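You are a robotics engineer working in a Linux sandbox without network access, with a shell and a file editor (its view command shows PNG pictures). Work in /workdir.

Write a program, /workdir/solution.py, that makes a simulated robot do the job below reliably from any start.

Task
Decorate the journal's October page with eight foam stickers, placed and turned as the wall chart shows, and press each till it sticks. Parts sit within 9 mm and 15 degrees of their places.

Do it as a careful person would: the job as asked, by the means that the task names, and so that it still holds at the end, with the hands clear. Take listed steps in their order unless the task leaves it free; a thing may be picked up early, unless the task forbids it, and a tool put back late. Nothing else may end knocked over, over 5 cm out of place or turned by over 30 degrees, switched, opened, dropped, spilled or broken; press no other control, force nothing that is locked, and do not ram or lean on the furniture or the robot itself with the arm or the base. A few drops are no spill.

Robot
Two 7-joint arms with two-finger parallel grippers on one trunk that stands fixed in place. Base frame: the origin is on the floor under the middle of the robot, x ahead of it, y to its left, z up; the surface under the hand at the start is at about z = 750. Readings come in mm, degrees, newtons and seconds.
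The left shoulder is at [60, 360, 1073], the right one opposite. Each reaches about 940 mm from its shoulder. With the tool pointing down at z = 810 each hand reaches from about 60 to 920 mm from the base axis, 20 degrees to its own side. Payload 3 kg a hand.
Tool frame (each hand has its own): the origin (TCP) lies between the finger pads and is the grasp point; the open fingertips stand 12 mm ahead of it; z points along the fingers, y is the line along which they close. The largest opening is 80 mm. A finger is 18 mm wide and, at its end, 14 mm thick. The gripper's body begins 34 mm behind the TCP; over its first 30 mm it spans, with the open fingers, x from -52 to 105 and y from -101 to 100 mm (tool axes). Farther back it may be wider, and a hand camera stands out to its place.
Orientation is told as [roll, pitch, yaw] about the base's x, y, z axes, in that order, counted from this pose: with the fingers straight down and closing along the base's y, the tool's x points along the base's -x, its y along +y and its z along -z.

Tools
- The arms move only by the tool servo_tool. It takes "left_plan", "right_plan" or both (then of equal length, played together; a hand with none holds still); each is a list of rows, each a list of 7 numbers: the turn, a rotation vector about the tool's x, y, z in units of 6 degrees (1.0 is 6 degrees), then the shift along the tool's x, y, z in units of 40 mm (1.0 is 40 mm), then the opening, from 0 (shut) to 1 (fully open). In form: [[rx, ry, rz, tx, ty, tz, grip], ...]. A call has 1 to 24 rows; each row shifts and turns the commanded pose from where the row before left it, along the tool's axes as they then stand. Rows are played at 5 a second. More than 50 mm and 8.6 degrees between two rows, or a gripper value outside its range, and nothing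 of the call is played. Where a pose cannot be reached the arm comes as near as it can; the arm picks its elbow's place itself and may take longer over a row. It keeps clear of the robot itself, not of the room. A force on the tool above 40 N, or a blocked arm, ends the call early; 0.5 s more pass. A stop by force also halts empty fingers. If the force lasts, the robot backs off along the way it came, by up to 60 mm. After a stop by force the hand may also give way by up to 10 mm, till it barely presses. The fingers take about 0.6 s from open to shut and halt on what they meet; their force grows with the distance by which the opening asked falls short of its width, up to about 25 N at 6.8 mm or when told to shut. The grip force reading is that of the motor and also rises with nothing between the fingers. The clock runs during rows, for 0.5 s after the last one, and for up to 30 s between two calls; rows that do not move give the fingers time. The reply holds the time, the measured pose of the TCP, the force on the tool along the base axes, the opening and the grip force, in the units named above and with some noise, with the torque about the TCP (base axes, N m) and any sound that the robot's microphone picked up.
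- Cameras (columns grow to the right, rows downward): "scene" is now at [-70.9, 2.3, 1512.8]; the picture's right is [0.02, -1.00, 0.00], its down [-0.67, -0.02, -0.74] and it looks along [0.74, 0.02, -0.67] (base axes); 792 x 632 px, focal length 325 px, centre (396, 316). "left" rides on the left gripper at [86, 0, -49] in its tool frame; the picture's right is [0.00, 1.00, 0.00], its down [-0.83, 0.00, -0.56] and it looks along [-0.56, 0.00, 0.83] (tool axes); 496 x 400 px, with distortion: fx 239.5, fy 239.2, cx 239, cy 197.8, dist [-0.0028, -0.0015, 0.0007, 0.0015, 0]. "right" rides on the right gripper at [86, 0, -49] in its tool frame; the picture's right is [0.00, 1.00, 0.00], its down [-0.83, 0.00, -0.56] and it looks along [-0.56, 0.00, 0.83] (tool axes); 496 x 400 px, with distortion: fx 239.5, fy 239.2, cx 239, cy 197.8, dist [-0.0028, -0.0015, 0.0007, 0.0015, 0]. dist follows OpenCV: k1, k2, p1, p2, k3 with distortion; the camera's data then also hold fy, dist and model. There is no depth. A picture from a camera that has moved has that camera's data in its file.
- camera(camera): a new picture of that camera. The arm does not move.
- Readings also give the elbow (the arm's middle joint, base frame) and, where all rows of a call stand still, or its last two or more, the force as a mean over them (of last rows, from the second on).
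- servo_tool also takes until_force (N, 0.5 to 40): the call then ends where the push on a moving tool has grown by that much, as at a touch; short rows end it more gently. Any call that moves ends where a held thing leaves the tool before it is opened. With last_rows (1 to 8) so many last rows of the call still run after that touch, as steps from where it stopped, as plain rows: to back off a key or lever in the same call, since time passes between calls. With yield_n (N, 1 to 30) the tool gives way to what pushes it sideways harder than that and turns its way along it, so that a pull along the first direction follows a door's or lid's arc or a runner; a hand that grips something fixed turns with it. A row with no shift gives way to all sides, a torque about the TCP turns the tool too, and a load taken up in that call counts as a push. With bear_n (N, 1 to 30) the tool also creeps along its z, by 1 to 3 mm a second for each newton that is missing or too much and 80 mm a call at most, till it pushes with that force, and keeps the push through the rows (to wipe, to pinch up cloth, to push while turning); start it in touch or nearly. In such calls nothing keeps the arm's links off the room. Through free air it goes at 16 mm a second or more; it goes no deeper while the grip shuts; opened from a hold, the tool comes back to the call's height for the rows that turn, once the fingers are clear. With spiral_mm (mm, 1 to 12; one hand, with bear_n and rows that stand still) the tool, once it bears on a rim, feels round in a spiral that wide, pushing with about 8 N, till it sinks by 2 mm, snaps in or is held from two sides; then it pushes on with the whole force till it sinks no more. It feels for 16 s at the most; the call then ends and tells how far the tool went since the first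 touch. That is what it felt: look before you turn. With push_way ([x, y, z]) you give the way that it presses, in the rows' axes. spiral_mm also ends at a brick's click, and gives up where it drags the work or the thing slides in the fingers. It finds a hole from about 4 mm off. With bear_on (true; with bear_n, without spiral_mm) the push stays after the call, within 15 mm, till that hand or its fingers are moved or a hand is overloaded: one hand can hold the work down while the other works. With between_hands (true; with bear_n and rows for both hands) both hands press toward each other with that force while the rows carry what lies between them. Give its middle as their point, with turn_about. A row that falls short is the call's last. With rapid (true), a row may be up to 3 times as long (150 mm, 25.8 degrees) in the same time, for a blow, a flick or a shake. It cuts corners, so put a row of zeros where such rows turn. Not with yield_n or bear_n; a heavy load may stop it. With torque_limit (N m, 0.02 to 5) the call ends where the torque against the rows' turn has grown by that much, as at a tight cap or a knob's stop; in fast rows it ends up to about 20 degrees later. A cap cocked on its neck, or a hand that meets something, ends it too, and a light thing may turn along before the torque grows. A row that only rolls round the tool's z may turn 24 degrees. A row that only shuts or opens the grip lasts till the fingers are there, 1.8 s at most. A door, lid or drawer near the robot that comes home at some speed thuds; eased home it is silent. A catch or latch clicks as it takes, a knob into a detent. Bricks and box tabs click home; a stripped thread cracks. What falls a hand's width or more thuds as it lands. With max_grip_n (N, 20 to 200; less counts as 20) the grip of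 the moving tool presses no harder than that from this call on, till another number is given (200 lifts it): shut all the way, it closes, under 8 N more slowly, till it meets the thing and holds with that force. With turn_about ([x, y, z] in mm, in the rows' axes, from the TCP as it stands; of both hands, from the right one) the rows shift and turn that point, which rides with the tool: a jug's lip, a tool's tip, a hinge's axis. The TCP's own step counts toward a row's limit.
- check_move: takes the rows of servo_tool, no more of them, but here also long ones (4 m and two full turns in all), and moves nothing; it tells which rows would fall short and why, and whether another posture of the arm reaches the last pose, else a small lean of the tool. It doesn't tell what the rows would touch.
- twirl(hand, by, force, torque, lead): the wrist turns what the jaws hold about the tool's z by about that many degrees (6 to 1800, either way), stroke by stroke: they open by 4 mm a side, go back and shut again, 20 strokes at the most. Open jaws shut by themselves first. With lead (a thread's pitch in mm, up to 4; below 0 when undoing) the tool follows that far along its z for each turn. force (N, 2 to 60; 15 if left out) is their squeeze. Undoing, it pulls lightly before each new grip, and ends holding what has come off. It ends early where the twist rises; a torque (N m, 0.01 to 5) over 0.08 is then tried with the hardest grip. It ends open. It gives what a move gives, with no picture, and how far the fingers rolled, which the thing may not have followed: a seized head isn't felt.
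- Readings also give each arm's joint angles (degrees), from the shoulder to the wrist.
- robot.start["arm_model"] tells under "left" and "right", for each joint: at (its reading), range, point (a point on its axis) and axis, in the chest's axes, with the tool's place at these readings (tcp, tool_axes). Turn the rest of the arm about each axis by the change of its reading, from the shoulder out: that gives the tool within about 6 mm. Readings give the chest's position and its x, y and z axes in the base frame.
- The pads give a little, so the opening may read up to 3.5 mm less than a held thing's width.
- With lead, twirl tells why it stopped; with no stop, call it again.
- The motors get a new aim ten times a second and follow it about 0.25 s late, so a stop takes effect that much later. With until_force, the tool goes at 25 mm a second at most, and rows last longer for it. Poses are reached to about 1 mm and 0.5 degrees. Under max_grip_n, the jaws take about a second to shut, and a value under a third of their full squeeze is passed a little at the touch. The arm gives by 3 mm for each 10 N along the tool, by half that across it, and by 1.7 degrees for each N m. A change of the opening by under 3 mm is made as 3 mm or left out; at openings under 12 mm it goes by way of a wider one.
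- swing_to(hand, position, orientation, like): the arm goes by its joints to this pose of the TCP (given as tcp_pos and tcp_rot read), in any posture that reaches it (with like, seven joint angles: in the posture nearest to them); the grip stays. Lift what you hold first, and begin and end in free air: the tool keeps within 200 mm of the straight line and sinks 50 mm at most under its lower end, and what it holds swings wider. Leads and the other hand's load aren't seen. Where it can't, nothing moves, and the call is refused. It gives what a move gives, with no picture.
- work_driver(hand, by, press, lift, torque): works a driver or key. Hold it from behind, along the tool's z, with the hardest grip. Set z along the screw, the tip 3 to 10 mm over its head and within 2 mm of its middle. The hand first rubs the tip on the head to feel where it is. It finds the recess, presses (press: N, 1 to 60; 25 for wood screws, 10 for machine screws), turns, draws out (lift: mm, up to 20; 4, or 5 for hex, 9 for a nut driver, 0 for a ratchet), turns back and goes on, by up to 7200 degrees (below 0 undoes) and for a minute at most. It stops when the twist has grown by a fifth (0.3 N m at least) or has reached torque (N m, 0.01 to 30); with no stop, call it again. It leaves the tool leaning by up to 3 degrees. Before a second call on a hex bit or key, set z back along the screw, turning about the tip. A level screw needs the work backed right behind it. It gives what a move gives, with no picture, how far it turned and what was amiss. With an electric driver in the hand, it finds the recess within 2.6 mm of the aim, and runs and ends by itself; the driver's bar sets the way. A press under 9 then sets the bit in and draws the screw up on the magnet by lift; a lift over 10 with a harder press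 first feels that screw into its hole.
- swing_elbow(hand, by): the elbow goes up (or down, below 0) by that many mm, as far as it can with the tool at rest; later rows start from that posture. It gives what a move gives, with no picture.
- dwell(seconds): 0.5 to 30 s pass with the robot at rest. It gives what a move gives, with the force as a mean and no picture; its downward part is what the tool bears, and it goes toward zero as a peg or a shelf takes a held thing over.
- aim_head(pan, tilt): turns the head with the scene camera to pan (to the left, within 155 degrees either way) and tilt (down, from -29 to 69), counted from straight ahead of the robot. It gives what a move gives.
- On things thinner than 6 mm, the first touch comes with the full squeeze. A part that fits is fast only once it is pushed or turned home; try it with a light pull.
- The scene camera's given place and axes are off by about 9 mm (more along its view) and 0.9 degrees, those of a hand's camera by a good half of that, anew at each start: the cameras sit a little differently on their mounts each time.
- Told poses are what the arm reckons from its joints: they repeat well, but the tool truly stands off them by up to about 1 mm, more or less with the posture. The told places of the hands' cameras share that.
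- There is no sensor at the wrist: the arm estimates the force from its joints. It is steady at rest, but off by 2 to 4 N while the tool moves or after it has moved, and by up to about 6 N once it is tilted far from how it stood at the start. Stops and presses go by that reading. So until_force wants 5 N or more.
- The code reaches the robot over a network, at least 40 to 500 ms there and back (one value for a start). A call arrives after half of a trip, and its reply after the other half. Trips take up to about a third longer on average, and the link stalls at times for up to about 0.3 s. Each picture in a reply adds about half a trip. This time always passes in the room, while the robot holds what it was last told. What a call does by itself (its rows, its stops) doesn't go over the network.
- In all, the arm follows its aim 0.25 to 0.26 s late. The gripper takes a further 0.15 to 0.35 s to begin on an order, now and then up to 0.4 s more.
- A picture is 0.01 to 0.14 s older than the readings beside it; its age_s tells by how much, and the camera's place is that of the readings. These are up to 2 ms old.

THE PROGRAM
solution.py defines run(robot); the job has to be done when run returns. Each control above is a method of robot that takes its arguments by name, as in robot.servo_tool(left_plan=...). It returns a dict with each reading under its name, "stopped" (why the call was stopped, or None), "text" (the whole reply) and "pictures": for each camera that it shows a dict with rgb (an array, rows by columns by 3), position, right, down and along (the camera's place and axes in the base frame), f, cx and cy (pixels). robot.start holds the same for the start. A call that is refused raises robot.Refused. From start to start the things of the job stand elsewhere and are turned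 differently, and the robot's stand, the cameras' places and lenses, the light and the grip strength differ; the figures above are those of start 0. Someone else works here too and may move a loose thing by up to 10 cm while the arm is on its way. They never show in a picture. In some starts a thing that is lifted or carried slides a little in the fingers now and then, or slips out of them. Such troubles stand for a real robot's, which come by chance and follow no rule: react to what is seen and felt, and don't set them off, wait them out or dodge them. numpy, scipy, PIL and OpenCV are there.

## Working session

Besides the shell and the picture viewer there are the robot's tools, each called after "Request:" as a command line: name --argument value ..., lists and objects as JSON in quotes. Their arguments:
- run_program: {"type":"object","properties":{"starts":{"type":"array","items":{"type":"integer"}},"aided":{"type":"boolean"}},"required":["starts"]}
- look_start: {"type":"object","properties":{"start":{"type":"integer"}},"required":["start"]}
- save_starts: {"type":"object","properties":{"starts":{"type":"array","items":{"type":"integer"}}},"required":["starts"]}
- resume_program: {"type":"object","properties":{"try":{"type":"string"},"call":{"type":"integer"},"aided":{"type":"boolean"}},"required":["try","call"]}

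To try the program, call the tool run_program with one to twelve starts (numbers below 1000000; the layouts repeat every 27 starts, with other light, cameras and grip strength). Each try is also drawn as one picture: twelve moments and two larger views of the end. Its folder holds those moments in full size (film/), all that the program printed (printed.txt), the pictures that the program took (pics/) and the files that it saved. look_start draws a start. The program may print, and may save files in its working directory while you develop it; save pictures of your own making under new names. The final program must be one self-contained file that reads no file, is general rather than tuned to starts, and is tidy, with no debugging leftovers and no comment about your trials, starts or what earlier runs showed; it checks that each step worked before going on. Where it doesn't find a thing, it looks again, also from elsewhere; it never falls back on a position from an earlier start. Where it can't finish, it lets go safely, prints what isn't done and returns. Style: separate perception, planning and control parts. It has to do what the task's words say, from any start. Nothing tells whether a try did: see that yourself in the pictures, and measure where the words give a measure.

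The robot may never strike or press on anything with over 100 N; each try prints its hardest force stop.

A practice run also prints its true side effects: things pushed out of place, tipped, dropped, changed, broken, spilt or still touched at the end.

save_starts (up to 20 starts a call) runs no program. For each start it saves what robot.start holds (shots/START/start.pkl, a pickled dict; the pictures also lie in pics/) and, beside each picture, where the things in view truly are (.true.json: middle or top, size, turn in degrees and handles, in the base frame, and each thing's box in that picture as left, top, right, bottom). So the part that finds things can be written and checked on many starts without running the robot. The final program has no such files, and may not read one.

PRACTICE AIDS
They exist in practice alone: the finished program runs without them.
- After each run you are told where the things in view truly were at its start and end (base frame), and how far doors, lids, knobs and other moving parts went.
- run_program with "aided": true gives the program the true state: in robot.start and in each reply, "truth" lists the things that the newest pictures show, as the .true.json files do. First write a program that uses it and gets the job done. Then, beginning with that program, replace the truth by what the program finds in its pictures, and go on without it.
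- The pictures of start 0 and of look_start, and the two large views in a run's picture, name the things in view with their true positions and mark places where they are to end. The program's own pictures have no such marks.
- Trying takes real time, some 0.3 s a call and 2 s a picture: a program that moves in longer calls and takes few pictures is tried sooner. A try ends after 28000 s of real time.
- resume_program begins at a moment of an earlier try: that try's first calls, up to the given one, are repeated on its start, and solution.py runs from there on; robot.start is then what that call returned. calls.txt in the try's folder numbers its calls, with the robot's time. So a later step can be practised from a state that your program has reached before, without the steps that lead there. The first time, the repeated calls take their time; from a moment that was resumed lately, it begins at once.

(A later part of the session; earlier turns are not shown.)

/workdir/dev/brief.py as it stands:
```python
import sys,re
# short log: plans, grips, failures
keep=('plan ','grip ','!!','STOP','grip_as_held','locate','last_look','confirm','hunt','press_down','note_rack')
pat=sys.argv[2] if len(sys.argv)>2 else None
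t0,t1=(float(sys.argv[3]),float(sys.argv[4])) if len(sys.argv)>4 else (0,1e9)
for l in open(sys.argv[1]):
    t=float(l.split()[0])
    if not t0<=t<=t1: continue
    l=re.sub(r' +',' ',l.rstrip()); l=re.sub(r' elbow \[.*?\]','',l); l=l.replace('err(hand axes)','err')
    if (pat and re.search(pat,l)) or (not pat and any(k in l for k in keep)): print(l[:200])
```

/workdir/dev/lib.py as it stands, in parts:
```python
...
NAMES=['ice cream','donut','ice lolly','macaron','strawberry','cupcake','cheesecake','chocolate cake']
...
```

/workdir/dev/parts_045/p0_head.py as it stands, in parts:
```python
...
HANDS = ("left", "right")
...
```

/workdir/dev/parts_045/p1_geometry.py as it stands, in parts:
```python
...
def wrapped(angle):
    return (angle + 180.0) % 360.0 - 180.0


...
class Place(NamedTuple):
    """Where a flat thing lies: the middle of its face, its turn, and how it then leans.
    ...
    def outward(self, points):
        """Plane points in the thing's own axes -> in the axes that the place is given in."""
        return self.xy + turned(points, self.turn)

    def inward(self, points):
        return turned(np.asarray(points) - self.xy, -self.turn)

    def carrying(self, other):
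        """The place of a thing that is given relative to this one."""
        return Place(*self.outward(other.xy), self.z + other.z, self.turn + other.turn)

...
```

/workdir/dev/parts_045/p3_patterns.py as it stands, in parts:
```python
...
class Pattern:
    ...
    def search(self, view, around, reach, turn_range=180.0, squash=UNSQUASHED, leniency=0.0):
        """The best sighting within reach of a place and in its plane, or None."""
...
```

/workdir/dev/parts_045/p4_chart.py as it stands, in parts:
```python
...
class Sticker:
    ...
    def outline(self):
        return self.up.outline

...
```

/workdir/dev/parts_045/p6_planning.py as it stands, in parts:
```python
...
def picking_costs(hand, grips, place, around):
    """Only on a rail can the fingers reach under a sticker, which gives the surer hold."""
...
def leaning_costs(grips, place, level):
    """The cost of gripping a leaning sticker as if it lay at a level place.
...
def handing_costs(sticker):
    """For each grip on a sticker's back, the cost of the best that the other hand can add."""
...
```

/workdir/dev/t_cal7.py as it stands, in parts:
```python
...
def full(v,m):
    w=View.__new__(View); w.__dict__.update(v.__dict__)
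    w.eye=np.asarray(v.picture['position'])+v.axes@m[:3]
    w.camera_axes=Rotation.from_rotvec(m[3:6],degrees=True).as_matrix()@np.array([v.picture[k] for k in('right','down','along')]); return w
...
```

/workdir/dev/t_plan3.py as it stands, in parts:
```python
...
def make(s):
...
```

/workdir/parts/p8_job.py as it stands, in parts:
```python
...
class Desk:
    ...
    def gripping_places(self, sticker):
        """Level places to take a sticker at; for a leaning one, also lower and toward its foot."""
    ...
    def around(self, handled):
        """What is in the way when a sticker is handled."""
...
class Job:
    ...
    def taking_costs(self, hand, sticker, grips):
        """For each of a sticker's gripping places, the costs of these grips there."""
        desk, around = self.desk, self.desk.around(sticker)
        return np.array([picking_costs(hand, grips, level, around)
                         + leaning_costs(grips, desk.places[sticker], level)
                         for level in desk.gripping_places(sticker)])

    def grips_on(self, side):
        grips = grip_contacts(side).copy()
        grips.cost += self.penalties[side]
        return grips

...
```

```bash
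cd /workdir && cat parts/p7_control.py
```

```text
# ---------------------------------------------------------------------------------------------
# Control
# ---------------------------------------------------------------------------------------------

ROWS_PER_CALL = 24
ROW_MM, ROW_DEGREES = 40.0, 6.0         # the units of a row
UPRIGHT = np.diag([-1.0, 1.0, -1.0])    # tool axes at zero roll, pitch and yaw
DOWN = np.array([0.0, 0.0, -1.0])
LEAST_GRIP_STEP = 3.4
GENTLEST_GRIP = 20.0
MOST_WINDING = 100.0
FOAM_SQUEEZE = (1.8, 12.0)              # least and most that a well gripped sticker answers with
MOST_STIFFNESS = 3.2                    # N per mm, of the arm on foam


class Arm:
    """One arm with its gripper and camera."""

    def __init__(self, robot, hand):
        self.robot, self.hand = robot, hand
        self.mount = np.zeros(4)
        self.biases = [np.zeros(3)]     # of the TCP's readings, against the camera's told places
        self.touches = []               # how far above their reckoned heights surfaces were met
        self.trail = []                 # the poses at which the last moves ended
        self.pose = np.zeros(5)
        self.note(robot.start)
        self.asked_opening = min(self.opening, FULL_OPENING)

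    def note(self, reply):
        def reading(name):
            return reply[f"{self.hand}_{name}"]

        turn = Rotation.from_euler("xyz", reading("tcp_rot"), degrees=True)
        self.axes = turn.as_matrix() @ UPRIGHT
        yaw = self.pose[3] + wrapped(bearing(self.axes[:2, 1]) - 90.0 - self.pose[3])
        tilt = np.degrees(np.arctan2(self.axes[2, 0], -self.axes[2, 2]))
        tilt = self.pose[4] + wrapped(tilt - self.pose[4])
        self.tcp_reading = np.array(reading("tcp_pos"))
        self.pose = np.r_[self.tcp_reading - np.median(self.biases[-5:], 0), yaw, tilt]
        self.joints = np.array(reading("joint angles"))
        self.opening, self.squeeze = reading("grip_width"), reading("grasp_force")
        self.force = np.array(reply.get(f"{self.hand}_mean force", reading("wrist_force")))

    def play(self, steps, **options):
        """Play rows of [turn, shift] with the opening asked; returns why they stopped, or None."""
        for first in range(0, len(steps), ROWS_PER_CALL):
            rows = [[*map(float, step), self.asked_opening / FULL_OPENING]
                    for step in steps[first:first + ROWS_PER_CALL]]
            try:
                reply = self.robot.servo_tool(**{f"{self.hand}_plan": rows}, **options)
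            except self.robot.Refused as refusal:
                raise Failure(f"the {self.hand} arm refused a move: {refusal}") from refusal
            self.note(reply)
            self.trail.append(self.pose)
            if reply["stopped"]:
                return reply["stopped"]
        return None

    def steps_through(self, poses):
        points = np.r_[[self.pose[:3]], poses[:, :3]]
        axes = np.r_[[self.axes], tool_axes(poses)]
        back = axes[:-1].transpose(0, 2, 1)
        turns = Rotation.from_matrix(back @ axes[1:]).as_rotvec(degrees=True)
        shifts = (back @ np.diff(points, axis=0)[..., None])[..., 0]
        return np.c_[turns / ROW_DEGREES, shifts / ROW_MM]

    def follow(self, waypoints, pace=40.0):
        """Go through poses in free air, at so many mm a row, and come to rest at the last."""
        ahead = subdivided([self.pose, *waypoints], pace, 7.0)
        goal, carrying, false_alarms = ahead[-1:], self.holding, 0
        while len(ahead):
            leg = ahead[:ROWS_PER_CALL - 2]
            stop = self.play(np.r_[self.steps_through(leg), np.zeros((2, 6))])
            if not stop:
                ahead = ahead[len(leg):]
                continue
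            # Foam that gives in the grip may lose touch with a pad for a moment.
            false_alarms += 1
            if "left the tool" not in stop or self.holding != carrying or false_alarms > 5:
                raise Failure(f"the {self.hand} arm was stopped: {stop}")
            nearest = np.linalg.norm((leg - self.pose) * [1, 1, 1, 5, 5], axis=1).argmin()
            ahead = np.r_[subdivided([self.pose, leg[nearest]], pace, 7.0), ahead[nearest + 1:]]
        if 1.2 < np.linalg.norm(self.pose - goal) < 8.0:
            self.play(np.r_[self.steps_through(goal), np.zeros((2, 6))])
        if np.linalg.norm(self.pose - goal) > 3.0:
            raise OutOfReach(f"the {self.hand} arm falls short of a pose")

    @property
    def winding(self):
        """How far the upper arm has rolled, which takes room from its joints."""
        return abs(self.joints[2])

    def unwind(self, pose, joints):
        """If it can, swing to an upright pose close by, in the posture nearest to some joints."""
        with suppress(self.robot.Refused):
            self.note(self.robot.swing_to(hand=self.hand, position=pose[:3].tolist(),
                                          orientation=[0.0, 0.0, float(pose[3])], like=joints))

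    def shift(self, by, pace, rest=2, **options):
        """Shift the arm's aim, also against a load; returns why it stopped, or None."""
        count = max(1, int(np.ceil(np.linalg.norm(by) / pace)))
        step = np.r_[np.zeros(3), self.axes.T @ by / count / ROW_MM]
        return self.play(np.r_[[step] * count, np.zeros((rest, 6))], **options)

    def set_opening(self, opening):
        """Move the fingers, and wait till they are there."""
        opening = float(np.clip(opening, 0.0, FULL_OPENING))
        if opening == self.asked_opening:
            return
        self.asked_opening = opening
        for _ in range(5):
            stop = self.play(np.zeros((7, 6)), max_grip_n=GENTLEST_GRIP)
            if not stop and (self.opening < 10.0 or self.squeeze < FOAM_SQUEEZE[1]):
                break

    @property
    def holding(self):
        return self.squeeze > 0.9 and self.opening > 10.0

    def squeeze_to(self, opening):
        """Set the opening; returns the squeeze once the fingers have stopped overshooting."""
        self.set_opening(opening)
        readings = [(self.opening, self.squeeze)]
        for _ in range(10):
            if self.play(np.zeros((2, 6))):
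                readings = []
            readings.append((self.opening, self.squeeze))
            if len(readings) >= 3 and np.ptp(readings[-3:], axis=0).max() < 1.5:
                break
        return np.mean(readings[-3:], 0)[1]

    def grip(self, width, squash, most_squeeze=FOAM_SQUEEZE[1]):
        """Close on foam of about this width; returns whether it feels like that."""
        squeeze = self.squeeze_to(width - squash)
        if squeeze < FOAM_SQUEEZE[0]:
            squeeze = self.squeeze_to(self.asked_opening - LEAST_GRIP_STEP)
        for _ in range(2):
            if squeeze > most_squeeze:    # the fingers overshot and stay there
                squeeze = self.squeeze_to(self.opening + LEAST_GRIP_STEP)
        return self.holding and squeeze < most_squeeze

    def squash(self, grip):
        """Along which way, and by what share, the fingers narrow a sticker in this grip."""
        return self.axes[:2, 1] * np.clip(1.0 - self.opening / grip.width, 0.0, 0.3)

    def feel_down(self, pose, above, beyond=0.0):
        """Lower the hand from so far above a pose to so far beyond it; returns if it touched."""
        self.follow([raised(pose, above + 8.0), raised(pose, above)], pace=12.0)
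        for _ in range(3):
            way = DOWN * (self.pose[2] - pose[2] + beyond)
            if not self.shift(way, 1.0, rest=0, until_force=6.0):
                return False
            if self.pose[2] < pose[2] + self.touch_height + 1.0:
                break
        return True

    @property
    def touch_height(self):
        """How far above a surface's reckoned height the fingertips meet it."""
        return float(np.median(self.touches)) if self.touches else 1.0

    def set_down(self, pose, above=4.0):
        """Bring the fingertips onto the surface that a pose has them on, or else to the pose."""
        if not self.feel_down(pose, above, 4.5):
            self.follow([raised(pose, self.touch_height + 0.5)], pace=2.0)
        elif abs(self.pose[2] - pose[2]) < 2.5:
            self.touches.append(self.pose[2] - pose[2])

    def press_down(self, top, force, seconds):
        """Press straight down at a pose that just touches; returns the force that was kept up."""
        self.follow([raised(top, 12.0)])
        self.follow([raised(top, 2.5)], pace=4.0)
        unloaded, start = self.force[2], self.pose[2]
        step, depth = 2.5, 0.0
        while step > 0.3 and depth < 16.0:
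            if self.shift(DOWN * step, 0.8):
                raise Failure("the press was stopped")
            depth += step
            step = min(force - (self.force[2] - unloaded), 0.7 * force) / MOST_STIFFNESS
        if self.play(np.zeros((round(5 * seconds), 6))):
            raise Failure("the press was stopped")
        kept = self.force[2] - unloaded
        self.shift(-DOWN * depth, 0.8, rest=0)
        self.follow([np.r_[self.pose[:2], start + 15.0, self.pose[3:]]], pace=8.0)
        return kept

    def look(self, frames=1):
        """A view from the hand's camera; several frames give one with less grain."""
        shots = [self.robot.camera(camera=self.hand)["pictures"][self.hand] for _ in range(frames)]
        picture = {**shots[-1], "rgb": np.mean([shot["rgb"] for shot in shots], 0)}
        view = View(picture, self.opening, self.mount)
        self.biases.append(self.tcp_reading - view.tcp)
        self.pose[:3] = view.tcp
        return view
```

```bash
cd /workdir && cat dev/t_plan3.py; sed -n 40,60p dev/lib.py; python3 dev/brief.py runs/046_start2020/log.txt 'plan .*|!! (pick|transfer|hunt)|locate |grip |feel_down' 270 1400 | cut -c1-150 | awk '/cupcake|chocolate|lolly/{f=1} /donut|strawb/{f=0} f' | head -70
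```

```text
exec(open('/workdir/dev/lib.py').read())
import time, json
M,(st,lett)=run_chart('/workdir/runs/024_start1011')
P0=np.load('view/pts0.npy'); P0=P0[(P0[:,2]>773)&(P0[:,0]<760)&((P0[:,1]>20)|(P0[:,1]<-200))]
DT=[-10,0,20,0,0,-20,0,20]
def layout(s):
    T={}
    for f in glob.glob(f'shots/{s}/pics/*.true.json'):
        for t in json.load(open(f))['things']: T[t['name']]=t
    for n,ref in (('pink highlighter cap',(675,135)),('grey fineliner cap',(704,147)),('thermal printer',(642,-280)),('magenta gel pen cap',(658,103)),('black fineliner cap',(669,79))):
        if n in T: d=np.array(T[n]['centre'][:2])-ref; break
    S=[T.get('foam %s sticker'%n) for n in NAMES]
    return d,S
REL=np.array([(68,0),(-60,56),(0,56),(68,56),(-60,0),(-60,-56),(0,0),(0,-56.)])
def make(s):
    d,S=layout(s); j=[i for i,t in enumerate(S) if t]
    if not j: return None
    j=j[0]; yaw=S[j]['yaw']+90; c=np.array(S[j]['centre'][:2])-turned(REL[j],yaw)
    rack=at_height(c+turned(grid(np.arange(-75,85,1.5),np.arange(-80,80,1.5)).reshape(-1,2),yaw),783.)
    D=Desk(Obstacles(np.r_[P0+np.r_[d,0],rack]),Place(605+d[0],230+d[1],757.,0))
    D.places={k:Place(*(c+turned(r-(turned(k.outline,dt).min(0)+turned(k.outline,dt).max(0))/2,yaw)),782.,yaw+dt) for k,r,dt in zip(st,REL,DT)}; D.rack=Rack(D.places)
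    J=Job.__new__(Job); J.desk=D; J.stickers=st; J.lettering=lett; J.working=None; J.penalties=defaultdict(float); J.moves=Counter()
    return J,d,c,yaw
if __name__=='__main__':
  for s in map(int,sys.argv[1:]) if len(sys.argv)>1 else range(27):
    m=make(s)
    if not m: print(s,'no truth'); continue
    J,d,c,yaw=m; D=J.desk; txt='%2d dy%4.0f rack %.0f,%.0f '%(s,d[1],*c); t0=time.time()
    for k,n in zip(st,NAMES):
        txt+='| '+n[:2]+n[4]+' '
        for i in range(4):
            try: G=J.grips_on(k.up); ch,rest=J.plan_move(k,G,{h:J.with_change_of_arm(h,J.taking_costs(h,k,G)).min(0) for h in HANDS},np.inf)
            except Failure as e: txt+='FAIL '; break
            J.working=ch.hand; g=ch.contact
            txt+='%s%.0f/%.0f/%.0f%s:%.0f '%(ch.hand[0].upper(),g.yaw%180,g.tilt,g.depth,'@%.0f'%a if abs(a:=heading(g.yaw%180)@[g.x,g.y])>7 else '',ch.cost)
            txt+='T ' if rest and rest.z<757 else ''
            D.places[k]=rest or D.page.carrying(k.goal)
            if not rest: break
    print(txt,flush=True)
def run_pics(d):
    import os
    return sorted((f for f in glob.glob(d+'/pics/*.png') if '/000_' not in f),key=lambda f:int(os.path.basename(f).split('_')[0]))
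def run_mounts(d):
    import re
    return {m.group(1):np.array(m.group(2).split(),float) for m in (re.search(r'calibrate (\w+) -> None \[([^\]]*)\]',l) for l in open(d+'/log.txt')) if m}
def run_points(d):
    M=run_mounts(d); P=[]
    for h in HANDS:
        V=[v for v in (picview(f,80,M[h]) for f in run_pics(d)[:30] if f.endswith(h+'.png')) if abs(v.pose[4]-10)<1.5 and v.pose[2]>1000 and abs(v.pose[3])<2][:5]
        P.append(stereo_points(V))
    return np.concatenate(P)
def run_looks(d):
    """call -> (file, hand, opening, truth), for the looks after the chart"""
    T=[json.loads(l) for l in open(d+'/truth.txt')]; P=run_pics(d)
    cams=[f for f in P if not f.endswith('_scene.png')]
    return {t[0]:(f,*t[1:]) for t,f in zip(T[::-1][:-5],cams[::-1])}
def look_view(L,c,M):
    f,hand,op,truth=L[c]; assert f.endswith(hand+'.png'); v=picview(f,op,M[hand]); v.truth=truth; v.file=f; return v
def run_stickers(d):
    """chart from the four averaged frames"""
 275.4 c188 locate cupcake -> (707.3 -179.5 782.0 -18.5) off [442.72 19.04] TRUE (705.5 -178.6 782.0 -19.0) tilt 0 err [-2. -0.2] 0
 275.4 c188 plan [-0.99 [[-0.99 right <x0.5 y0.2 yaw108 t0 d5.0 o34.1 w31.2 c-1.0>] None]]
 289.3 c193 feel_down [ 706.6 -179. 784.8 89.8 0. ] 11.00 -> False right pose [ 707. -179.9 783.9 89.9 0.3] F [-0.4 1. -0.1] open 42.1 asked 43.1 sq 0
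 294.4 c196 grip 31.15 6.00 -> True right pose [ 706.8 -179.7 784.3 89.9 0.3] F [-1. 1.1 -0.4] open 25.3 asked 25.2 sq 5.3
 300.9 c200 !! transfer Failure dropped on purpose
 321.8 c214 locate cupcake -> (729.9 -111.6 764.0 -18.0) off [392.92 18.51] TRUE (729.5 -110.6 764.0 -19.0) tilt 0 err [-1.1 -0.4] 1
 321.8 c214 plan [3.82 [[1.35 right <x5.9 y1.2 yaw192 t0 d0.0 o26.0 w25.9 c0.8>] (541.6 149.9 761.0 0.5)]]
 340.8 c221 feel_down [ 735.9 -112.3 772. 174. 0. ] 28.00 4.50 -> True right pose [ 737. -111.9 789.6 174.2 0.3] F [-1.9 -1.4 3.2] open 35.0 asked 35.
 340.8 c221 !! pick Failure a finger came down on something
 340.8 c221 !! transfer Failure a finger came down on something
 362.7 c235 locate cupcake -> (730.8 -111.0 764.0 -18.4) off [392.90 18.89] TRUE (729.5 -110.6 764.0 -19.0) tilt 0 err [-1.4 0.3] 1
 362.7 c235 plan [6.25 [[3.39 right <x7.3 y1.5 yaw12 t8 d0.0 o26.0 w25.9 c2.5>] (541.6 149.9 761.0 0.5)]]
 388.0 c243 feel_down [ 738.3 -111.9 773.1 -6.4 8. ] 28.00 4.50 -> True right pose [ 737.8 -111.3 776.8 -6.3 7.6] F [-1.6 1. 0.9] open 35.0 asked 35.0
 388.0 c243 !! pick Failure a finger came down on something
 388.0 c243 !! transfer Failure a finger came down on something
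 408.8 c257 locate cupcake -> (729.1 -110.6 764.0 -18.8) off [391.67 19.36] TRUE (729.5 -110.6 764.0 -19.0) tilt 0 err [-0.4 -0.1] 0
 408.8 c257 plan [8.61 [[5.35 right <x5.9 y1.2 yaw192 t0 d0.0 o26.0 w25.9 c4.8>] (541.6 149.9 761.0 0.5)]]
 433.7 c266 feel_down [ 735.1 -111.4 772. 173.2 0. ] 28.00 4.50 -> True right pose [ 735.5 -111.7 778.6 173.1 0.3] F [-1.2 -0.2 0.7] open 35.0 asked 3
 433.7 c266 !! pick Failure a finger came down on something
 433.7 c266 !! transfer Failure a finger came down on something
 455.1 c280 locate cupcake -> (730.9 -108.8 770.2 -19.6 lean -31 -0) off [391.04 20.13] TRUE (729.5 -110.6 764.0 -19.0) tilt 0 err [-1.7 -1.5] -1
 455.1 c280 plan [33.85 [[30.18 right <x5.9 y1.2 yaw192 t0 d0.0 o29.1 w25.9 c7.2>] (541.6 149.9 761.0 0.5)]]
 455.1 c280 !! transfer Impasse no grip on it is within reach and clear of other things
 460.1 c283 locate cupcake -> (732.0 -109.1 770.2 -18.8 lean -35 -2) off [391.83 19.27] TRUE (729.5 -110.6 764.0 -19.0) tilt 0 err [-2.6 -1.1] 0
 460.1 c283 plan [42.39 [[38.73 right <x4.4 y0.9 yaw12 t-8 d0.0 o29.5 w25.9 c5.9>] (541.6 149.9 761.0 0.5)]]
 484.2 c291 feel_down [ 736.4 -109.7 773.1 -6.8 -8. ] 28.00 4.50 -> True right pose [ 737.2 -109. 779.7 -6.8 -8. ] F [0.1 0.6 1.8] open 38.6 asked 38.
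 493.2 c297 grip 25.90 4.50 -> False right pose [ 737.9 -109.1 780.5 -6.8 -7.9] F [-0.6 0.4 3.6] open 18.4 asked 18.0 sq 0.4
 493.2 c297 !! pick Failure the fingers didn't get hold of it
 493.2 c297 !! transfer Failure the fingers didn't get hold of it
 572.3 c353 !! hunt Impasse it wasn't found
 572.3 c353 !! locate Impasse it wasn't found
 799.9 c460 locate ice lolly -> (774.7 -54.2 776.4 -23.4 lean -3 68) off [206.79 23.92] TRUE (772.8 -53.5 773.0 1.0) tilt 68 err [-1.1 1.7] -24
 799.9 c460 plan [inf [[inf left <x3.0 y1.6 yaw0 t0 d0.0 o38.0 w31.1 c4.6>] None]]
 799.9 c460 !! transfer Impasse no grip on it is within reach and clear of other things
 805.3 c463 locate ice lolly -> (775.1 -54.9 775.5 -22.8 lean -3 69) off [207.54 23.32] TRUE (772.8 -53.5 773.0 1.0) tilt 68 err [-1.1 2.5] -24
 805.3 c463 plan [15.85 [[3.70 right <x2.9 y0.9 yaw24 t0 d0.0 o39.3 w32.4 c1.1>] (541.2 157.0 761.0 -29.5)]]
 832.2 c471 feel_down [782.1 -55. 772. 1.2 0. ] 28.00 4.50 -> True right pose [782.1 -54.4 772.1 1.3 -0.1] F [-1.8 0.1 0.9] open 48.8 asked 48.3 sq 0.
 837.2 c474 grip 32.44 4.50 -> True right pose [782.2 -54.7 772.4 0.9 -0.1] F [-1. 0.1 0.5] open 28.8 asked 27.9 sq 3.9
 844.0 c478 !! transfer Failure dropped on purpose
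 865.8 c493 locate ice lolly -> (788.6 -186.3 776.2 -13.6 lean -8 60) off [333.64 14.10] TRUE (785.8 -187.5 772.0 2.0) tilt 62 err [2.4 1.9] -16
 865.8 c493 plan [inf [[inf left <x3.0 y1.6 yaw0 t0 d0.0 o37.2 w31.1 c4.6>] None]]
 865.8 c493 !! transfer Impasse no grip on it is within reach and clear of other things
1069.2 c597 locate chocolate cake -> (768.3 -180.2 782.0 21.6) off [391.19 21.48] TRUE (766.1 -179.3 782.0 22.0) tilt 0 err [-2.1 -1.1] -0
1069.2 c597 plan [4.48 [[4.48 right <x0.8 y1.1 yaw144 t0 d0.0 o31.9 w31.9 c1.3>] None]]
1081.9 c602 feel_down [ 768.5 -177.9 790.8 166.9 0. ] 11.00 -> False right pose [ 768.8 -178.2 790.7 167.1 0.2] F [-1. 0.1 -1.1] open 41.4 asked 40.9 
1086.8 c605 grip 31.91 4.50 -> True right pose [ 768.8 -178.2 790.7 167.1 0.2] F [-0.8 0. -0.7] open 27.8 asked 27.4 sq 3.8
1093.2 c609 !! transfer Failure dropped on purpose
1114.7 c623 locate chocolate cake -> (725.2 -99.8 768.5 5.4 lean -17 -8) off [301.44 5.29] TRUE (723.7 -101.2 769.0 4.0) tilt 24 err [-1.8 -0.9] 1
1114.7 c623 plan [74.17 [[74.17 right <x3.3 y-0.3 yaw330 t8 d0.0 o33.6 w31.8 c2.3>] None]]
1114.7 c623 !! transfer Impasse no grip on it is within reach and clear of other things
1119.3 c626 locate chocolate cake -> (725.3 -99.6 768.8 5.0 lean -15 -7) off [301.32 4.86] TRUE (723.7 -101.2 769.0 4.0) tilt 24 err [-2. -1.1] 1
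1119.3 c626 plan [74.78 [[74.78 right <x3.3 y-0.3 yaw330 t8 d0.0 o33.5 w31.8 c2.3>] None]]
1141.6 c634 feel_down [728.6 -99.5 773.1 -25. 8. ] 28.00 4.50 -> True right pose [728.5 -99.7 789.5 -25.1 8.1] F [-0.5 -1.5 1.1] open 41.9 asked 42.5 
1141.6 c634 !! pick Failure a finger came down on something
1141.6 c634 !! transfer Failure a finger came down on something
1161.6 c648 locate chocolate cake -> (722.8 -99.0 767.5 5.2 lean -13 -8) off [299.29 5.08] TRUE (723.6 -100.2 769.0 3.0) tilt 23 err [-1.3 0.7] 2
1161.6 c648 plan [74.17 [[74.17 right <x1.8 y0.7 yaw342 t8 d0.0 o32.5 w31.0 c1.5>] None]]
1177.5 c655 feel_down [724.5 -98.2 772.6 -12.8 8. ] 28.00 4.50 -> True right pose [723.6 -98.1 789.3 -12.9 8. ] F [-1.2 -0.4 -0.9] open 41.9 asked 41.
1177.5 c655 !! pick Failure a finger came down on something
1177.5 c655 !! transfer Failure a finger came down on something
1197.0 c669 locate chocolate cake -> (723.3 -98.9 768.7 3.4) off [299.50 3.22] TRUE (723.6 -100.2 768.0 2.0) tilt 16 err [-0.9 1. ] 1
1197.0 c669 plan [74.86 [[74.86 right <x1.8 y0.7 yaw162 t-8 d0.0 o31.0 w31.0 c3.2>] None]]
1219.6 c677 feel_down [725. -98.1 777.9 165.4 -8. ] 28.00 4.50 -> True right pose [724.5 -98. 789.7 165.4 -8. ] F [-1.8 -0.4 0.3] open 39.8 asked 40.0
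1219.6 c677 !! pick Failure a finger came down on something
1219.6 c677 !! transfer Failure a finger came down on something
1241.0 c691 locate chocolate cake -> (724.9 -98.4 764.0 -0.2) off [300.14 0.32] TRUE (723.6 -100.2 768.0 1.0) tilt 15 err [-1.8 -1.4] -1
1241.0 c691 plan [76.65 [[76.65 right <x3.3 y-0.3 yaw150 t-8 d0.0 o31.8 w31.8 c4.0>] None]]
1257.5 c698 feel_down [728.2 -98.6 773.1 149.8 -8. ] 28.00 4.50 -> True right pose [727.9 -99.1 790.3 149.6 -7.7] F [-1.9 -0.7 -1.3] open 40.7 asked 4
1257.5 c698 !! pick Failure a finger came down on something
1257.5 c698 !! transfer Failure a finger came down on something
```

```bash
cd /workdir && cat > /tmp/t1.py <<'E'
import sys; sys.argv=['x']; src=open('/workdir/dev/t_plan3.py').read().split("if __name__")[0]; exec(src)
J,d,c,yaw=make(0); D=J.desk; k=st[0]
print(D.rack.place,D.rack.rails,D.rack.other_slots,D.rack.ends)
for o in st[1:]: D.places[o]=D.page.carrying(o.goal)
k.up=k.back
D.places[k]=D.rack.place.carrying(Place(-26,-34,764-778,-157.5))
G=J.grips_on(k.up); cs={h:J.taking_costs(h,k,G).min(0) for h in HANDS}
for i in np.nonzero((G.depth==0)&(G.tilt==0)&(G.yaw<180))[0]:
    g=G[i]; print('yaw %3.0f abs %4.0f x %.1f y %.1f w %.1f span %.1f cost %.1f src %.1f hand %.1f'%(g.yaw,wrapped(g.yaw-157.5),g.x,g.y,g.width,g.span,g.cost,cs['right'][i],handing_costs(k)[i]))
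im=np.full((500,1600,3),255,np.uint8)
for j,s in enumerate(st): cv2.polylines(im,[np.int32(s.face.outline[:,::-1]*-3.5+[100+200*j,120])],True,(0,0,0)); print(NAMES[j],np.ptp(s.face.outline,axis=0))
o=D.rack.place.inward(D.places[k].outward(k.outline)); cv2.polylines(im,[np.int32(o[:,::-1]*-3+[300,300])],True,(0,0,255))
for r in D.rack.rails:
    for e in (-6,6): cv2.line(im,(0,int(300-3*(r+e))),(600,int(300-3*(r+e))),(255,0,0))
cv2.imwrite('/tmp/m.png',im)
E
python3 /tmp/t1.py
```

```text
Place(x=np.float64(776.4046154609115), y=np.float64(-78.4823989479183), z=778.0, turn=np.float64(-8.532404653588157), lean_x=0.0, lean_y=0.0) [-54.46   5.51  73.8 ] [array([ 73.8 , -62.91])] (np.float64(-92.91374644439884), np.float64(78.86383111413204))
yaw   0 abs -158 x -6.0 y -0.3 w 40.0 span 40.6 cost 2.2 src 50.4 hand -1.0
yaw   6 abs -152 x 1.6 y -0.8 w 41.6 span 41.9 cost 1.7 src 60.8 hand -1.0
yaw  12 abs -146 x 6.3 y -0.7 w 41.4 span 41.4 cost 0.6 src 85.0 hand -0.9
yaw  18 abs -140 x 6.4 y -0.4 w 42.0 span 42.0 cost 1.9 src 80.6 hand -0.9
yaw  24 abs -134 x 6.5 y 0.2 w 43.0 span 43.4 cost 8.7 src inf hand -0.9
yaw  30 abs -128 x 1.1 y -1.9 w 44.3 span 44.2 cost 9.4 src inf hand -0.9
yaw  36 abs -122 x 0.0 y -2.6 w 44.8 span 44.8 cost 6.3 src inf hand -0.9
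yaw  42 abs -116 x 3.4 y 0.7 w 45.5 span 45.8 cost 6.5 src inf hand -0.9
yaw  48 abs -110 x 4.0 y 2.4 w 46.0 span 46.5 cost 7.3 src inf hand -0.8
yaw  54 abs -104 x -3.6 y -4.8 w 48.4 span 48.5 cost 8.6 src inf hand 0.3
yaw  60 abs  -98 x -3.7 y -4.8 w 48.7 span 48.9 cost 3.0 src inf hand 0.7
yaw  66 abs  -92 x -3.9 y -4.8 w 48.9 span 48.9 cost 2.0 src inf hand 1.0
yaw  72 abs  -86 x -3.4 y -3.6 w 48.7 span 48.7 cost 6.7 src inf hand 0.9
yaw  78 abs  -80 x -2.2 y 3.5 w 47.5 span 47.9 cost 4.1 src inf hand -0.6
yaw  84 abs  -74 x -3.0 y 1.8 w 46.6 span 46.7 cost 0.3 src 82.2 hand -0.7
yaw  90 abs  -68 x -2.7 y 0.0 w 47.0 span 47.3 cost 1.9 src 84.9 hand -0.7
yaw  96 abs  -62 x -1.8 y -0.2 w 47.8 span 48.3 cost 8.8 src 84.6 hand -0.7
yaw 102 abs  -56 x 0.5 y -6.0 w 45.0 span 46.0 cost 5.9 src 82.0 hand -0.7
yaw 108 abs  -50 x -1.1 y 5.9 w 49.4 span 49.5 cost 3.5 src 83.6 hand -0.7
yaw 114 abs  -44 x -0.7 y 6.3 w 49.1 span 49.2 cost 2.6 src 81.8 hand -0.7
yaw 120 abs  -38 x 0.3 y 5.4 w 48.3 span 48.3 cost 0.4 src 73.4 hand -0.3
yaw 126 abs  -32 x 1.5 y 2.9 w 48.9 span 48.9 cost 1.5 src 65.1 hand 0.4
yaw 132 abs  -26 x 1.1 y 3.0 w 49.2 span 49.4 cost 2.3 src 51.5 hand 0.9
yaw 138 abs  -20 x 3.0 y 1.1 w 49.0 span 49.2 cost 4.7 src 50.6 hand 0.2
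yaw 144 abs  -14 x 2.7 y 1.2 w 48.5 span 48.3 cost 9.5 src 4.1 hand -0.9
yaw 150 abs   -8 x 1.2 y 2.1 w 47.3 span 47.3 cost 12.2 src 1.2 hand -0.9
yaw 156 abs   -2 x 2.3 y 1.5 w 46.0 span 46.0 cost 16.0 src 0.9 hand -0.9
yaw 162 abs    4 x 6.5 y 0.5 w 44.5 span 44.8 cost 11.3 src 1.0 hand -1.0
yaw 168 abs   10 x 6.3 y 0.9 w 43.2 span 43.3 cost 4.7 src 5.9 hand -1.0
yaw 174 abs   16 x 6.1 y 0.8 w 42.6 span 42.6 cost 3.4 src 53.5 hand -1.0
ice cream [47.6 42.1]
donut [31.1 32.1]
ice lolly [32.6 31.1]
macaron [43.6 23.6]
strawberry [30.6 25.6]
cupcake [32.6 26.6]
cheesecake [27.6 27.6]
chocolate cake [25.1 30.6]
```

View /tmp/m.png

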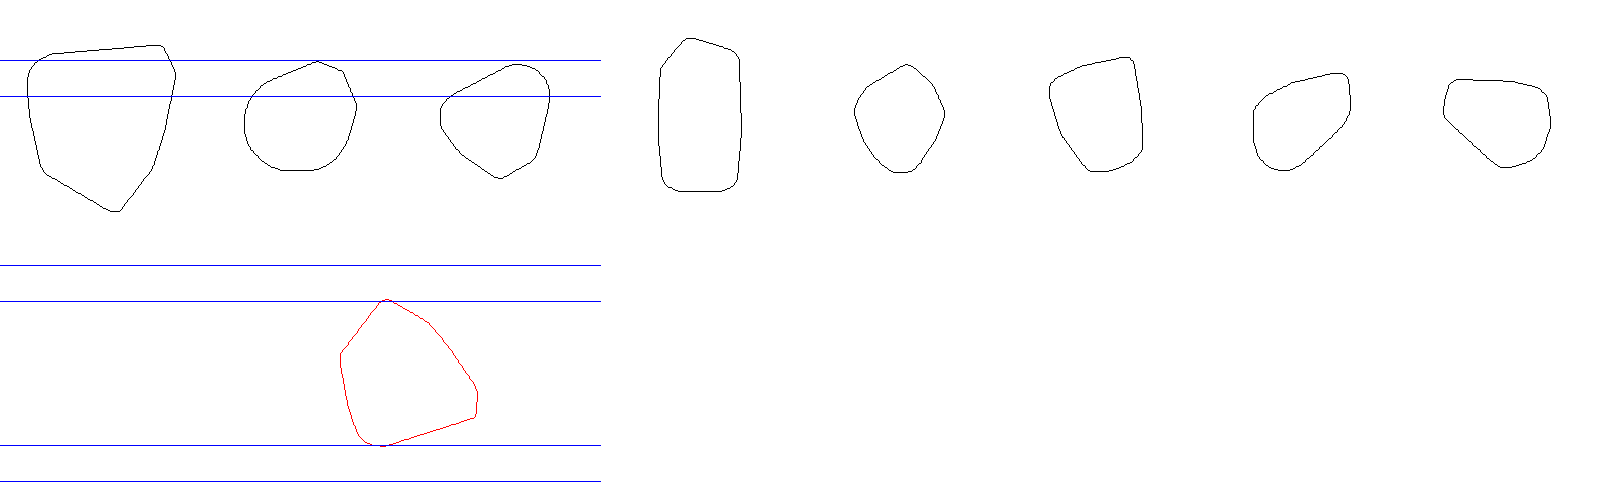

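```bash
cd /workdir && sed -n 1,126p parts/p1_geometry.py | sed -n 45,126p; cat > /tmp/t2.py <<'E'
import sys; sys.argv=['x']; src=open('/workdir/dev/t_plan3.py').read().split("if __name__")[0]; exec(src)
J,d,c,yaw=make(22); D=J.desk; k=st[2]
print(D.rack.place,D.rack.rails,D.rack.other_slots,D.rack.ends)
for o in st: D.places[o]=D.page.carrying(o.goal)
for P in (Place(788.6,-186.3,776.2,-13.6,-8,60),Place(774.7,-54.2,776.4,-23.4,-3,68),Place(775.1,-54.9,775.5,-22.8,-3,69)):
  D.places[k]=P; print(D.rack.place.inward(P.xy))
  G=J.grips_on(k.up); around=D.around(k)
  for L in D.gripping_places(k):
    a=picking_costs('right',G,L,around); b=leaning_costs(G,P,L); i=np.argmin(a+b+G.cost)
    print(np.round(L[:3],1),'pick min %.1f lean min %.1f both %.1f'%(a.min(),b.min(),(a+b).min()),np.round(tuple(G[i]),1))
E
python3 /tmp/t2.py
```

```text
class Place(NamedTuple):
    """Where a flat thing lies: the middle of its face, its turn, and how it then leans.

    The thing's own x axis points to its top as the chart shows it, its y axis to its left.
    Its lean is a level rotation vector.
    """
    x: float
    y: float
    z: float
    turn: float
    lean_x: float = 0.0
    lean_y: float = 0.0

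    @property
    def xy(self):
        return np.array([self.x, self.y])

    @property
    def lean(self):
        return np.hypot(self.lean_x, self.lean_y)

    @property
    def tipping(self):
        return Rotation.from_rotvec([self.lean_x, self.lean_y, 0.0], degrees=True).as_matrix()

    def on_face(self, offsets):
        """Points in space, from level offsets from the middle that lean with the thing."""
        return np.array(self[:3]) + offsets @ self.tipping[:, :2].T

    def face_height(self, points):
        normal = self.tipping[:, 2]
        return self.z - (points - self.xy) @ normal[:2] / normal[2]

    def outward(self, points):
        """Plane points in the thing's own axes -> in the axes that the place is given in."""
        return self.xy + turned(points, self.turn)

    def inward(self, points):
        return turned(np.asarray(points) - self.xy, -self.turn)

    def carrying(self, other):
        """The place of a thing that is given relative to this one."""
        return Place(*self.outward(other.xy), self.z + other.z, self.turn + other.turn)

    def relative_to(self, frame):
        return Place(*frame.inward(self.xy), self.z - frame.z, wrapped(self.turn - frame.turn))

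    def offset_from(self, other):
        """Level distance and difference in turn."""
        return np.linalg.norm(self.xy - other.xy), abs(wrapped(self.turn - other.turn))


# A hand's pose is an array [x, y, z, yaw, tilt]: the TCP, the turn about the vertical, and the
# lean about the closing axis, which so stays level. A positive tilt raises the hand's camera.

def tool_axes(poses):
    """Matrices whose columns are the tool's x, y and z axes."""
    yaw, tilt = np.radians(poses[..., 3]), np.radians(poses[..., 4])
    cos_y, sin_y, cos_t, sin_t = np.cos(yaw), np.sin(yaw), np.cos(tilt), np.sin(tilt)
    return np.stack([np.stack([-cos_y * cos_t, -sin_y * cos_t, sin_t], -1),
                     np.stack([-sin_y, cos_y, 0 * yaw], -1),
                     np.stack([-cos_y * sin_t, -sin_y * sin_t, -cos_t], -1)], -1)


def hand_place(pose):
    """The level frame that rides with a hand: its y axis is the closing axis."""
    return Place(*pose[:4])


def raised(pose, by):
    return pose + [0.0, 0.0, by, 0.0, 0.0]


def tip_depth(tilt):
    """How far the fingers' lowest edge lies under the TCP."""
    tilt = np.radians(np.abs(tilt))
    return TIP_REACH * np.cos(tilt) + FINGER_HALF_WIDTH * np.sin(tilt)


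def box_corners(low, high):
    return np.array(list(product(*zip(low, high))), float)
Place(x=np.float64(759.276762548558), y=np.float64(-115.19613097129876), z=778.0, turn=np.float64(1.467595346411859), lean_x=0.0, lean_y=0.0) [-54.46   5.51  73.8 ] [array([ 73.8 , -62.91])] (np.float64(-92.91374644439884), np.float64(78.86383111413204))
[ 27.49 -71.83]
[ 788.6 -186.3  772.2] pick min 0.0 lean min 0.3 both inf [ 3.   1.4  0.   0.   0.  31.1 31.1  4.4]
[ 792.6 -185.8  772.2] pick min 0.0 lean min 1.0 both inf [ 3.   1.4  0.   0.   0.  31.1 31.1  4.4]
[ 796.5 -185.2  772.2] pick min 0.0 lean min 2.9 both inf [ 3.   1.4  0.   0.   0.  31.1 31.1  4.4]
[ 800.5 -184.7  772.2] pick min 0.0 lean min 6.1 both inf [ 3.   1.4  0.   0.   0.  31.1 31.1  4.4]
[16.98 60.58]
[774.7 -54.2 772.4] pick min 45.9 lean min 0.3 both inf [ 3.   1.4  0.   0.   0.  31.1 31.1  4.4]
[778.7 -54.  772.4] pick min 1.7 lean min 0.9 both inf [ 3.   1.4  0.   0.   0.  31.1 31.1  4.4]
[782.7 -53.8 772.4] pick min 0.0 lean min 2.9 both inf [ 3.   1.4  0.   0.   0.  31.1 31.1  4.4]
[786.7 -53.7 772.4] pick min 0.0 lean min 6.1 both inf [ 3.   1.4  0.   0.   0.  31.1 31.1  4.4]
[17.36 59.87]
[775.1 -54.9 764. ] pick min 42.4 lean min 0.2 both 42.5 [ 2.9  1.  24.   0.   0.  32.7 32.6  1.4]
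[779.1 -54.7 764. ] pick min 1.1 lean min 0.8 both 1.9 [ 2.9  1.  24.   0.   0.  32.7 32.6  1.4]
[783.1 -54.6 764. ] pick min 0.1 lean min 2.7 both 3.8 [ 2.9  1.  24.   0.   0.  32.7 32.6  1.4]
[787.1 -54.4 764. ] pick min 0.0 lean min 5.9 both 7.6 [ 2.9  1.  24.   0.   0.  32.7 32.6  1.4]
[775.1 -54.9 771.5] pick min 42.3 lean min 0.2 both inf [ 3.   1.4  0.   0.   0.  31.1 31.1  4.4]
[779.1 -54.7 771.5] pick min 1.0 lean min 0.8 both inf [ 3.   1.4  0.   0.   0.  31.1 31.1  4.4]
[783.1 -54.6 771.5] pick min 0.0 lean min 2.7 both inf [ 3.   1.4  0.   0.   0.  31.1 31.1  4.4]
[787.1 -54.4 771.5] pick min 0.0 lean min 5.9 both inf [ 3.   1.4  0.   0.   0.  31.1 31.1  4.4]
```

```bash
cd /workdir && python3 dev/brief.py runs/046_start2022/log.txt '.' 815 925 | cut -c1-200 | grep -v note_; grep -n face_height parts/*.py
```

```text
 831.5 c453 feel_down [ 788.2 -186.6 772. 188.9 0. ] 28.00 4.50 -> True right pose [ 789. -186.2 771.1 189. -0.1] F [-0.5 0.5 0.3] open 54.7 asked 55.0 sq 0.0
 836.5 c456 squeeze_to 38.1: 38.4/2.8 38.4/3.3 38.4/3.2
 836.5 c456 grip 42.62 4.50 -> True right pose [ 788.5 -186.3 771.1 189. -0.1] F [-0.7 0.1 0.4] open 38.4 asked 38.1 sq 3.2
 838.1 c457 hand_over right ice cream <x6.1 y0.8 yaw354 t0 d0.0 o46.0 w42.6 c4.7>
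 860.1 c463 receive left right ice cream <x6.1 y0.8 yaw354 t0 d0.0 o46.0 w42.6 c4.7>
 861.3 c465 offer expected (456.3 5.3 1121.6 669.2) seen None TRUE (454.4 5.0 1109.0 -45.0) tilt 38 err [-1.1 -1.6] -6
 861.3 c465 plan [-1.07 [[-1.07 left <x-2.9 y-1.8 yaw276 t0 d5.0 o49.9 w46.9 c-1.1>] None]]
 870.3 c468 feel_down [ 453.1 6.4 1124.6 -134.8 0. ] 14.00 -> False left pose [ 453.2 7. 1123.7 -134.8 -0.1] F [-1.9 -0.1 1.5] open 58.9 asked 58.9 sq 0.0
 875.1 c471 squeeze_to 40.9: 40.3/0.3 40.3/0.0 40.3/0.5
 879.1 c474 squeeze_to 37.5: 37.8/0.9 37.8/1.1 37.8/1.0
 879.1 c474 grip 46.90 6.00 18.00 -> True left pose [ 453.4 6.7 1123.8 -134.7 -0.1] F [-1. -1.8 1.6] open 37.8 asked 37.5 sq 1.0
 884.8 c477 !! receive Failure it slipped out of the fingers
 904.6 c483 !! hand_over Failure it slipped out of the fingers
 904.6 c483 !! transfer Failure it slipped out of the fingers
 904.6 c483 let_go
 913.6 c489 hunt ice cream
parts/p1_geometry.py:75:    def face_height(self, points):
parts/p6_planning.py:398:    edges = np.array([place.face_height(pads + half), place.face_height(pads - half)])
```

```bash
cd /workdir && grep -H "offer expected" runs/04[3-6]*/log.txt | grep -c .; grep -H "offer expected" runs/04[3-6]*/log.txt | grep "seen None" | sed 's/  */ /g' | cut -c1-170; grep -h "offer expected" runs/04[3-6]*/log.txt | grep -o "tilt [0-9]*" | sort | uniq -c; grep -H "!! receive" runs/04[4-6]*/log.txt | sed 's/  */ /g' | cut -c1-150
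```

```text
78
runs/043_start2015/log.txt: 759.0 c386 offer expected (461.2 -1.5 1122.6 405.2) seen None TRUE back [463.0, -2.0, 1122.0] yaw 136.0 tilt 180
runs/045_start2012/log.txt:1482.5 c712 offer expected (460.0 0.1 1123.0 429.2) seen None 
runs/045_start2015/log.txt: 180.0 c100 offer expected (459.2 -1.5 1121.9 404.9) seen None TRUE back [461.0, -1.0, 1121.0] yaw 134.0 tilt 180
runs/045_start2015/log.txt:1777.4 c963 offer expected (462.1 -2.8 1122.3 387.1) seen None TRUE back [465.0, -5.0, 1122.0] yaw 137.0 tilt 180
runs/045_start2015/log.txt:1915.0 c1039 offer expected (460.5 1.0 1122.0 428.8) seen None TRUE back [461.0, 1.0, 1123.0] yaw 158.0 tilt 180
runs/045_start4000/log.txt: 891.1 c438 offer expected (461.3 -0.2 1124.4 524.9) seen None TRUE back [461.0, 0.0, 1123.0] yaw -109.0 tilt 180
runs/046_start2022/log.txt: 861.3 c465 offer expected (456.3 5.3 1121.6 669.2) seen None TRUE (454.4 5.0 1109.0 -45.0) tilt 38 err(hand axes) [-1.1 -1.6] -6
     16 tilt 0
      8 tilt 1
      6 tilt 179
     26 tilt 180
      1 tilt 2
      1 tilt 38
      1 tilt 8
runs/045_start2012/log.txt: 269.8 c128 !! receive Failure the other hand didn't get hold of it
runs/045_start2012/log.txt: 703.3 c353 !! receive Failure the other hand didn't get hold of it
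runs/045_start2012/log.txt: 918.2 c451 !! receive Failure the other hand didn't get hold of it
runs/045_start2012/log.txt:1190.2 c574 !! receive Failure the other hand didn't get hold of it
runs/045_start2012/log.txt:1294.3 c624 !! receive Failure the other hand didn't get hold of it
runs/045_start2012/log.txt:1397.2 c673 !! receive Failure the other hand didn't get hold of it
runs/045_start2012/log.txt:1602.7 c769 !! receive Failure the other hand didn't get hold of it
runs/045_start2012/log.txt:1830.2 c871 !! receive Failure the other hand didn't get hold of it
runs/045_start2015/log.txt: 202.5 c113 !! receive Failure the other hand didn't get hold of it
runs/045_start2015/log.txt: 395.5 c209 !! receive Failure the other hand didn't get hold of it
runs/045_start2015/log.txt: 641.8 c331 !! receive Failure the other hand didn't get hold of it
runs/045_start2015/log.txt: 853.6 c464 !! receive Failure the other hand didn't get hold of it
runs/045_start2015/log.txt:1175.8 c669 !! receive Failure the other hand didn't get hold of it
runs/045_start2015/log.txt:1386.9 c768 !! receive Failure the other hand didn't get hold of it
runs/045_start2015/log.txt:1798.0 c975 !! receive Failure the other hand didn't get hold of it
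runs/045_start2015/log.txt:2031.2 c1099 !! receive Failure the other hand didn't get hold of it
runs/045_start3011/log.txt: 196.2 c85 !! receive Failure the other hand didn't get hold of it
runs/045_start3011/log.txt: 399.8 c171 !! receive Failure the other hand didn't get hold of it
runs/045_start3011/log.txt: 755.9 c331 !! receive Failure the other hand didn't get hold of it
runs/045_start3011/log.txt:1058.8 c453 !! receive Failure the other hand didn't get hold of it
runs/045_start3011/log.txt:1325.9 c561 !! receive Failure the other hand didn't get hold of it
runs/045_start3011/log.txt:1684.0 c716 !! receive Failure the other hand didn't get hold of it
runs/045_start3011/log.txt:2023.3 c852 !! receive Failure the other hand didn't get hold of it
runs/045_start3011/log.txt:2566.1 c1083 !! receive Failure the other hand didn't get hold of it
runs/045_start4000/log.txt: 295.4 c152 !! receive Failure the other hand didn't get hold of it
runs/045_start4000/log.txt: 525.2 c259 !! receive Failure the other hand didn't get hold of it
runs/045_start4000/log.txt: 705.0 c348 !! receive Failure the other hand didn't get hold of it
runs/045_start4000/log.txt: 810.1 c399 !! receive Failure the other hand didn't get hold of it
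runs/045_start4000/log.txt:1025.8 c504 !! receive Failure the other hand didn't get hold of it
runs/045_start4000/log.txt:1183.6 c582 !! receive Failure the other hand didn't get hold of it
runs/045_start4000/log.txt:1388.6 c708 !! receive Failure the other hand didn't get hold of it
runs/045_start4000/log.txt:1688.9 c870 !! receive Failure the other hand didn't get hold of it
runs/045_start4000/log.txt:1953.3 c994 !! receive Failure the other hand didn't get hold of it
runs/046_start2022/log.txt: 884.8 c477 !! receive Failure it slipped out of the fingers
```

```bash
cd /workdir && cat > dev/pickstats.py <<'E'
import re,glob,sys,collections
S=collections.defaultdict(lambda:[0,0,0,[]])
for f in sorted(glob.glob('/workdir/runs/0*/log.txt')):
    run=int(f.split('/')[-2][:3])
    if run<int(sys.argv[1]): continue
    cur=None; z={}
    for l in open(f):
        m=re.search(r'locate ([a-z ]+) -> \((\S+) (\S+) (\S+) ',l)
        if m: z[m[1]]=float(m[4])
        m=re.search(r'^\s*(\S+) c\d+\s+pick (left|right) ([a-z ]+) <x\S+ y\S+ yaw(\S+) t(\S+) d(\S+) o\S+ w(\S+) c(\S+)>',l)
        if m:
            where='rail' if z.get(m[3])==782 else 'flat'
            cur=(where,m[3],int(m[4])%180,float(m[6])>0); S[cur][0]+=1; tag='%d/%s t%s c%s'%(run,f.split('start')[1][:-8],m[5],m[8])
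        if cur and "!! pick Failure the fingers didn't" in l: S[cur][1]+=1; S[cur][3].append('H '+tag); cur=None
        if cur and '!! transfer' in l:
            if 'slipped' in l or 'left the tool' in l: S[cur][2]+=1; S[cur][3].append('S '+tag)
            cur=None
tot=collections.defaultdict(lambda:[0,0,0])
for k,v in sorted(S.items()):
    for i in range(3): tot[k[0],k[3]][i]+=v[i]
    if v[1]+v[2] and k[0]=='rail': print(k,v[:3],*v[3][:4],sep=' | ')
print(dict(tot))
E
python3 dev/pickstats.py 28
```

```text
('rail', 'cheesecake', 36, False) | [1, 1, 0] | H 45/3011 t-8 c3.7
('rail', 'cheesecake', 42, False) | [3, 1, 0] | H 43/2012 t-8 c2.2
('rail', 'cheesecake', 48, False) | [6, 5, 0] | H 28/1020 t0 c1.4 | H 33/3011 t8 c1.6 | H 35/4000 t0 c1.5 | H 35/4008 t0 c1.1
('rail', 'cheesecake', 120, False) | [2, 1, 1] | H 29/1128 t25 c3.9 | S 33/3011 t-8 c3.0
('rail', 'cheesecake', 126, False) | [4, 1, 0] | H 45/2015 t0 c0.9
('rail', 'cheesecake', 132, False) | [74, 5, 4] | S 28/1026 t0 c0.4 | S 29/1110 t0 c0.4 | S 30/2019 t0 c0.4 | S 31/2033 t-8 c0.7
('rail', 'chocolate cake', 0, False) | [1, 1, 0] | H 33/3010 t0 c0.7
('rail', 'chocolate cake', 48, False) | [2, 2, 0] | H 34/3011 t-8 c0.9 | H 38/3011 t-8 c1.0
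('rail', 'chocolate cake', 66, True) | [3, 1, 0] | H 34/3011 t-8 c0.8
('rail', 'chocolate cake', 72, True) | [73, 0, 2] | S 34/3011 t-8 c-0.3 | S 35/4000 t8 c-0.1
('rail', 'cupcake', 108, True) | [66, 0, 2] | S 35/4000 t0 c-0.4 | S 35/4000 t0 c0.2
('rail', 'donut', 102, True) | [7, 0, 1] | S 28/1023 t0 c-1.0
('rail', 'donut', 114, False) | [8, 0, 2] | S 34/2017 t0 c0.3 | S 35/4000 t0 c1.0
('rail', 'donut', 120, False) | [5, 0, 1] | S 35/4000 t0 c1.4
('rail', 'ice cream', 0, False) | [2, 2, 0] | H 28/1094 t32 c4.1 | H 33/3011 t32 c4.0
('rail', 'ice cream', 12, True) | [9, 0, 1] | S 33/3011 t40 c9.0
('rail', 'ice cream', 60, True) | [33, 1, 2] | S 28/1020 t-20 c1.9 | S 35/4002 t-20 c1.6 | H 38/4002 t-20 c1.2
('rail', 'ice cream', 72, True) | [2, 1, 0] | H 28/1025 t-14 c1.4
('rail', 'ice cream', 90, True) | [4, 0, 1] | S 28/1022 t-14 c-0.1
('rail', 'ice cream', 96, True) | [21, 0, 1] | S 30/2020 t-14 c-0.3
('rail', 'ice cream', 168, False) | [1, 1, 0] | H 28/1094 t32 c4.4
('rail', 'ice lolly', 60, True) | [59, 0, 1] | S 40/4012 t0 c-0.3
('rail', 'macaron', 0, False) | [9, 0, 1] | S 30/2023 t-20 c2.1
('rail', 'macaron', 0, True) | [44, 4, 0] | H 30/2012 t20 c3.6 | H 34/3000 t-25 c5.3 | H 35/4003 t-20 c4.7 | H 38/4002 t-20 c4.6
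('rail', 'macaron', 6, False) | [1, 1, 0] | H 28/1025 t20 c2.9
('rail', 'macaron', 54, True) | [1, 0, 1] | S 35/4005 t-20 c9.8
('rail', 'macaron', 72, True) | [24, 0, 1] | S 29/1119 t-20 c1.3
('rail', 'macaron', 78, True) | [1, 0, 1] | S 30/2017 t-20 c1.8
('rail', 'macaron', 96, False) | [1, 1, 0] | H 28/1089 t-20 c7.5
('rail', 'strawberry', 84, True) | [47, 0, 2] | S 33/3011 t0 c-0.0 | S 35/4007 t-8 c0.1
{('flat', False): [812, 45, 32], ('rail', False): [127, 22, 9], ('rail', True): [545, 7, 16]}
```

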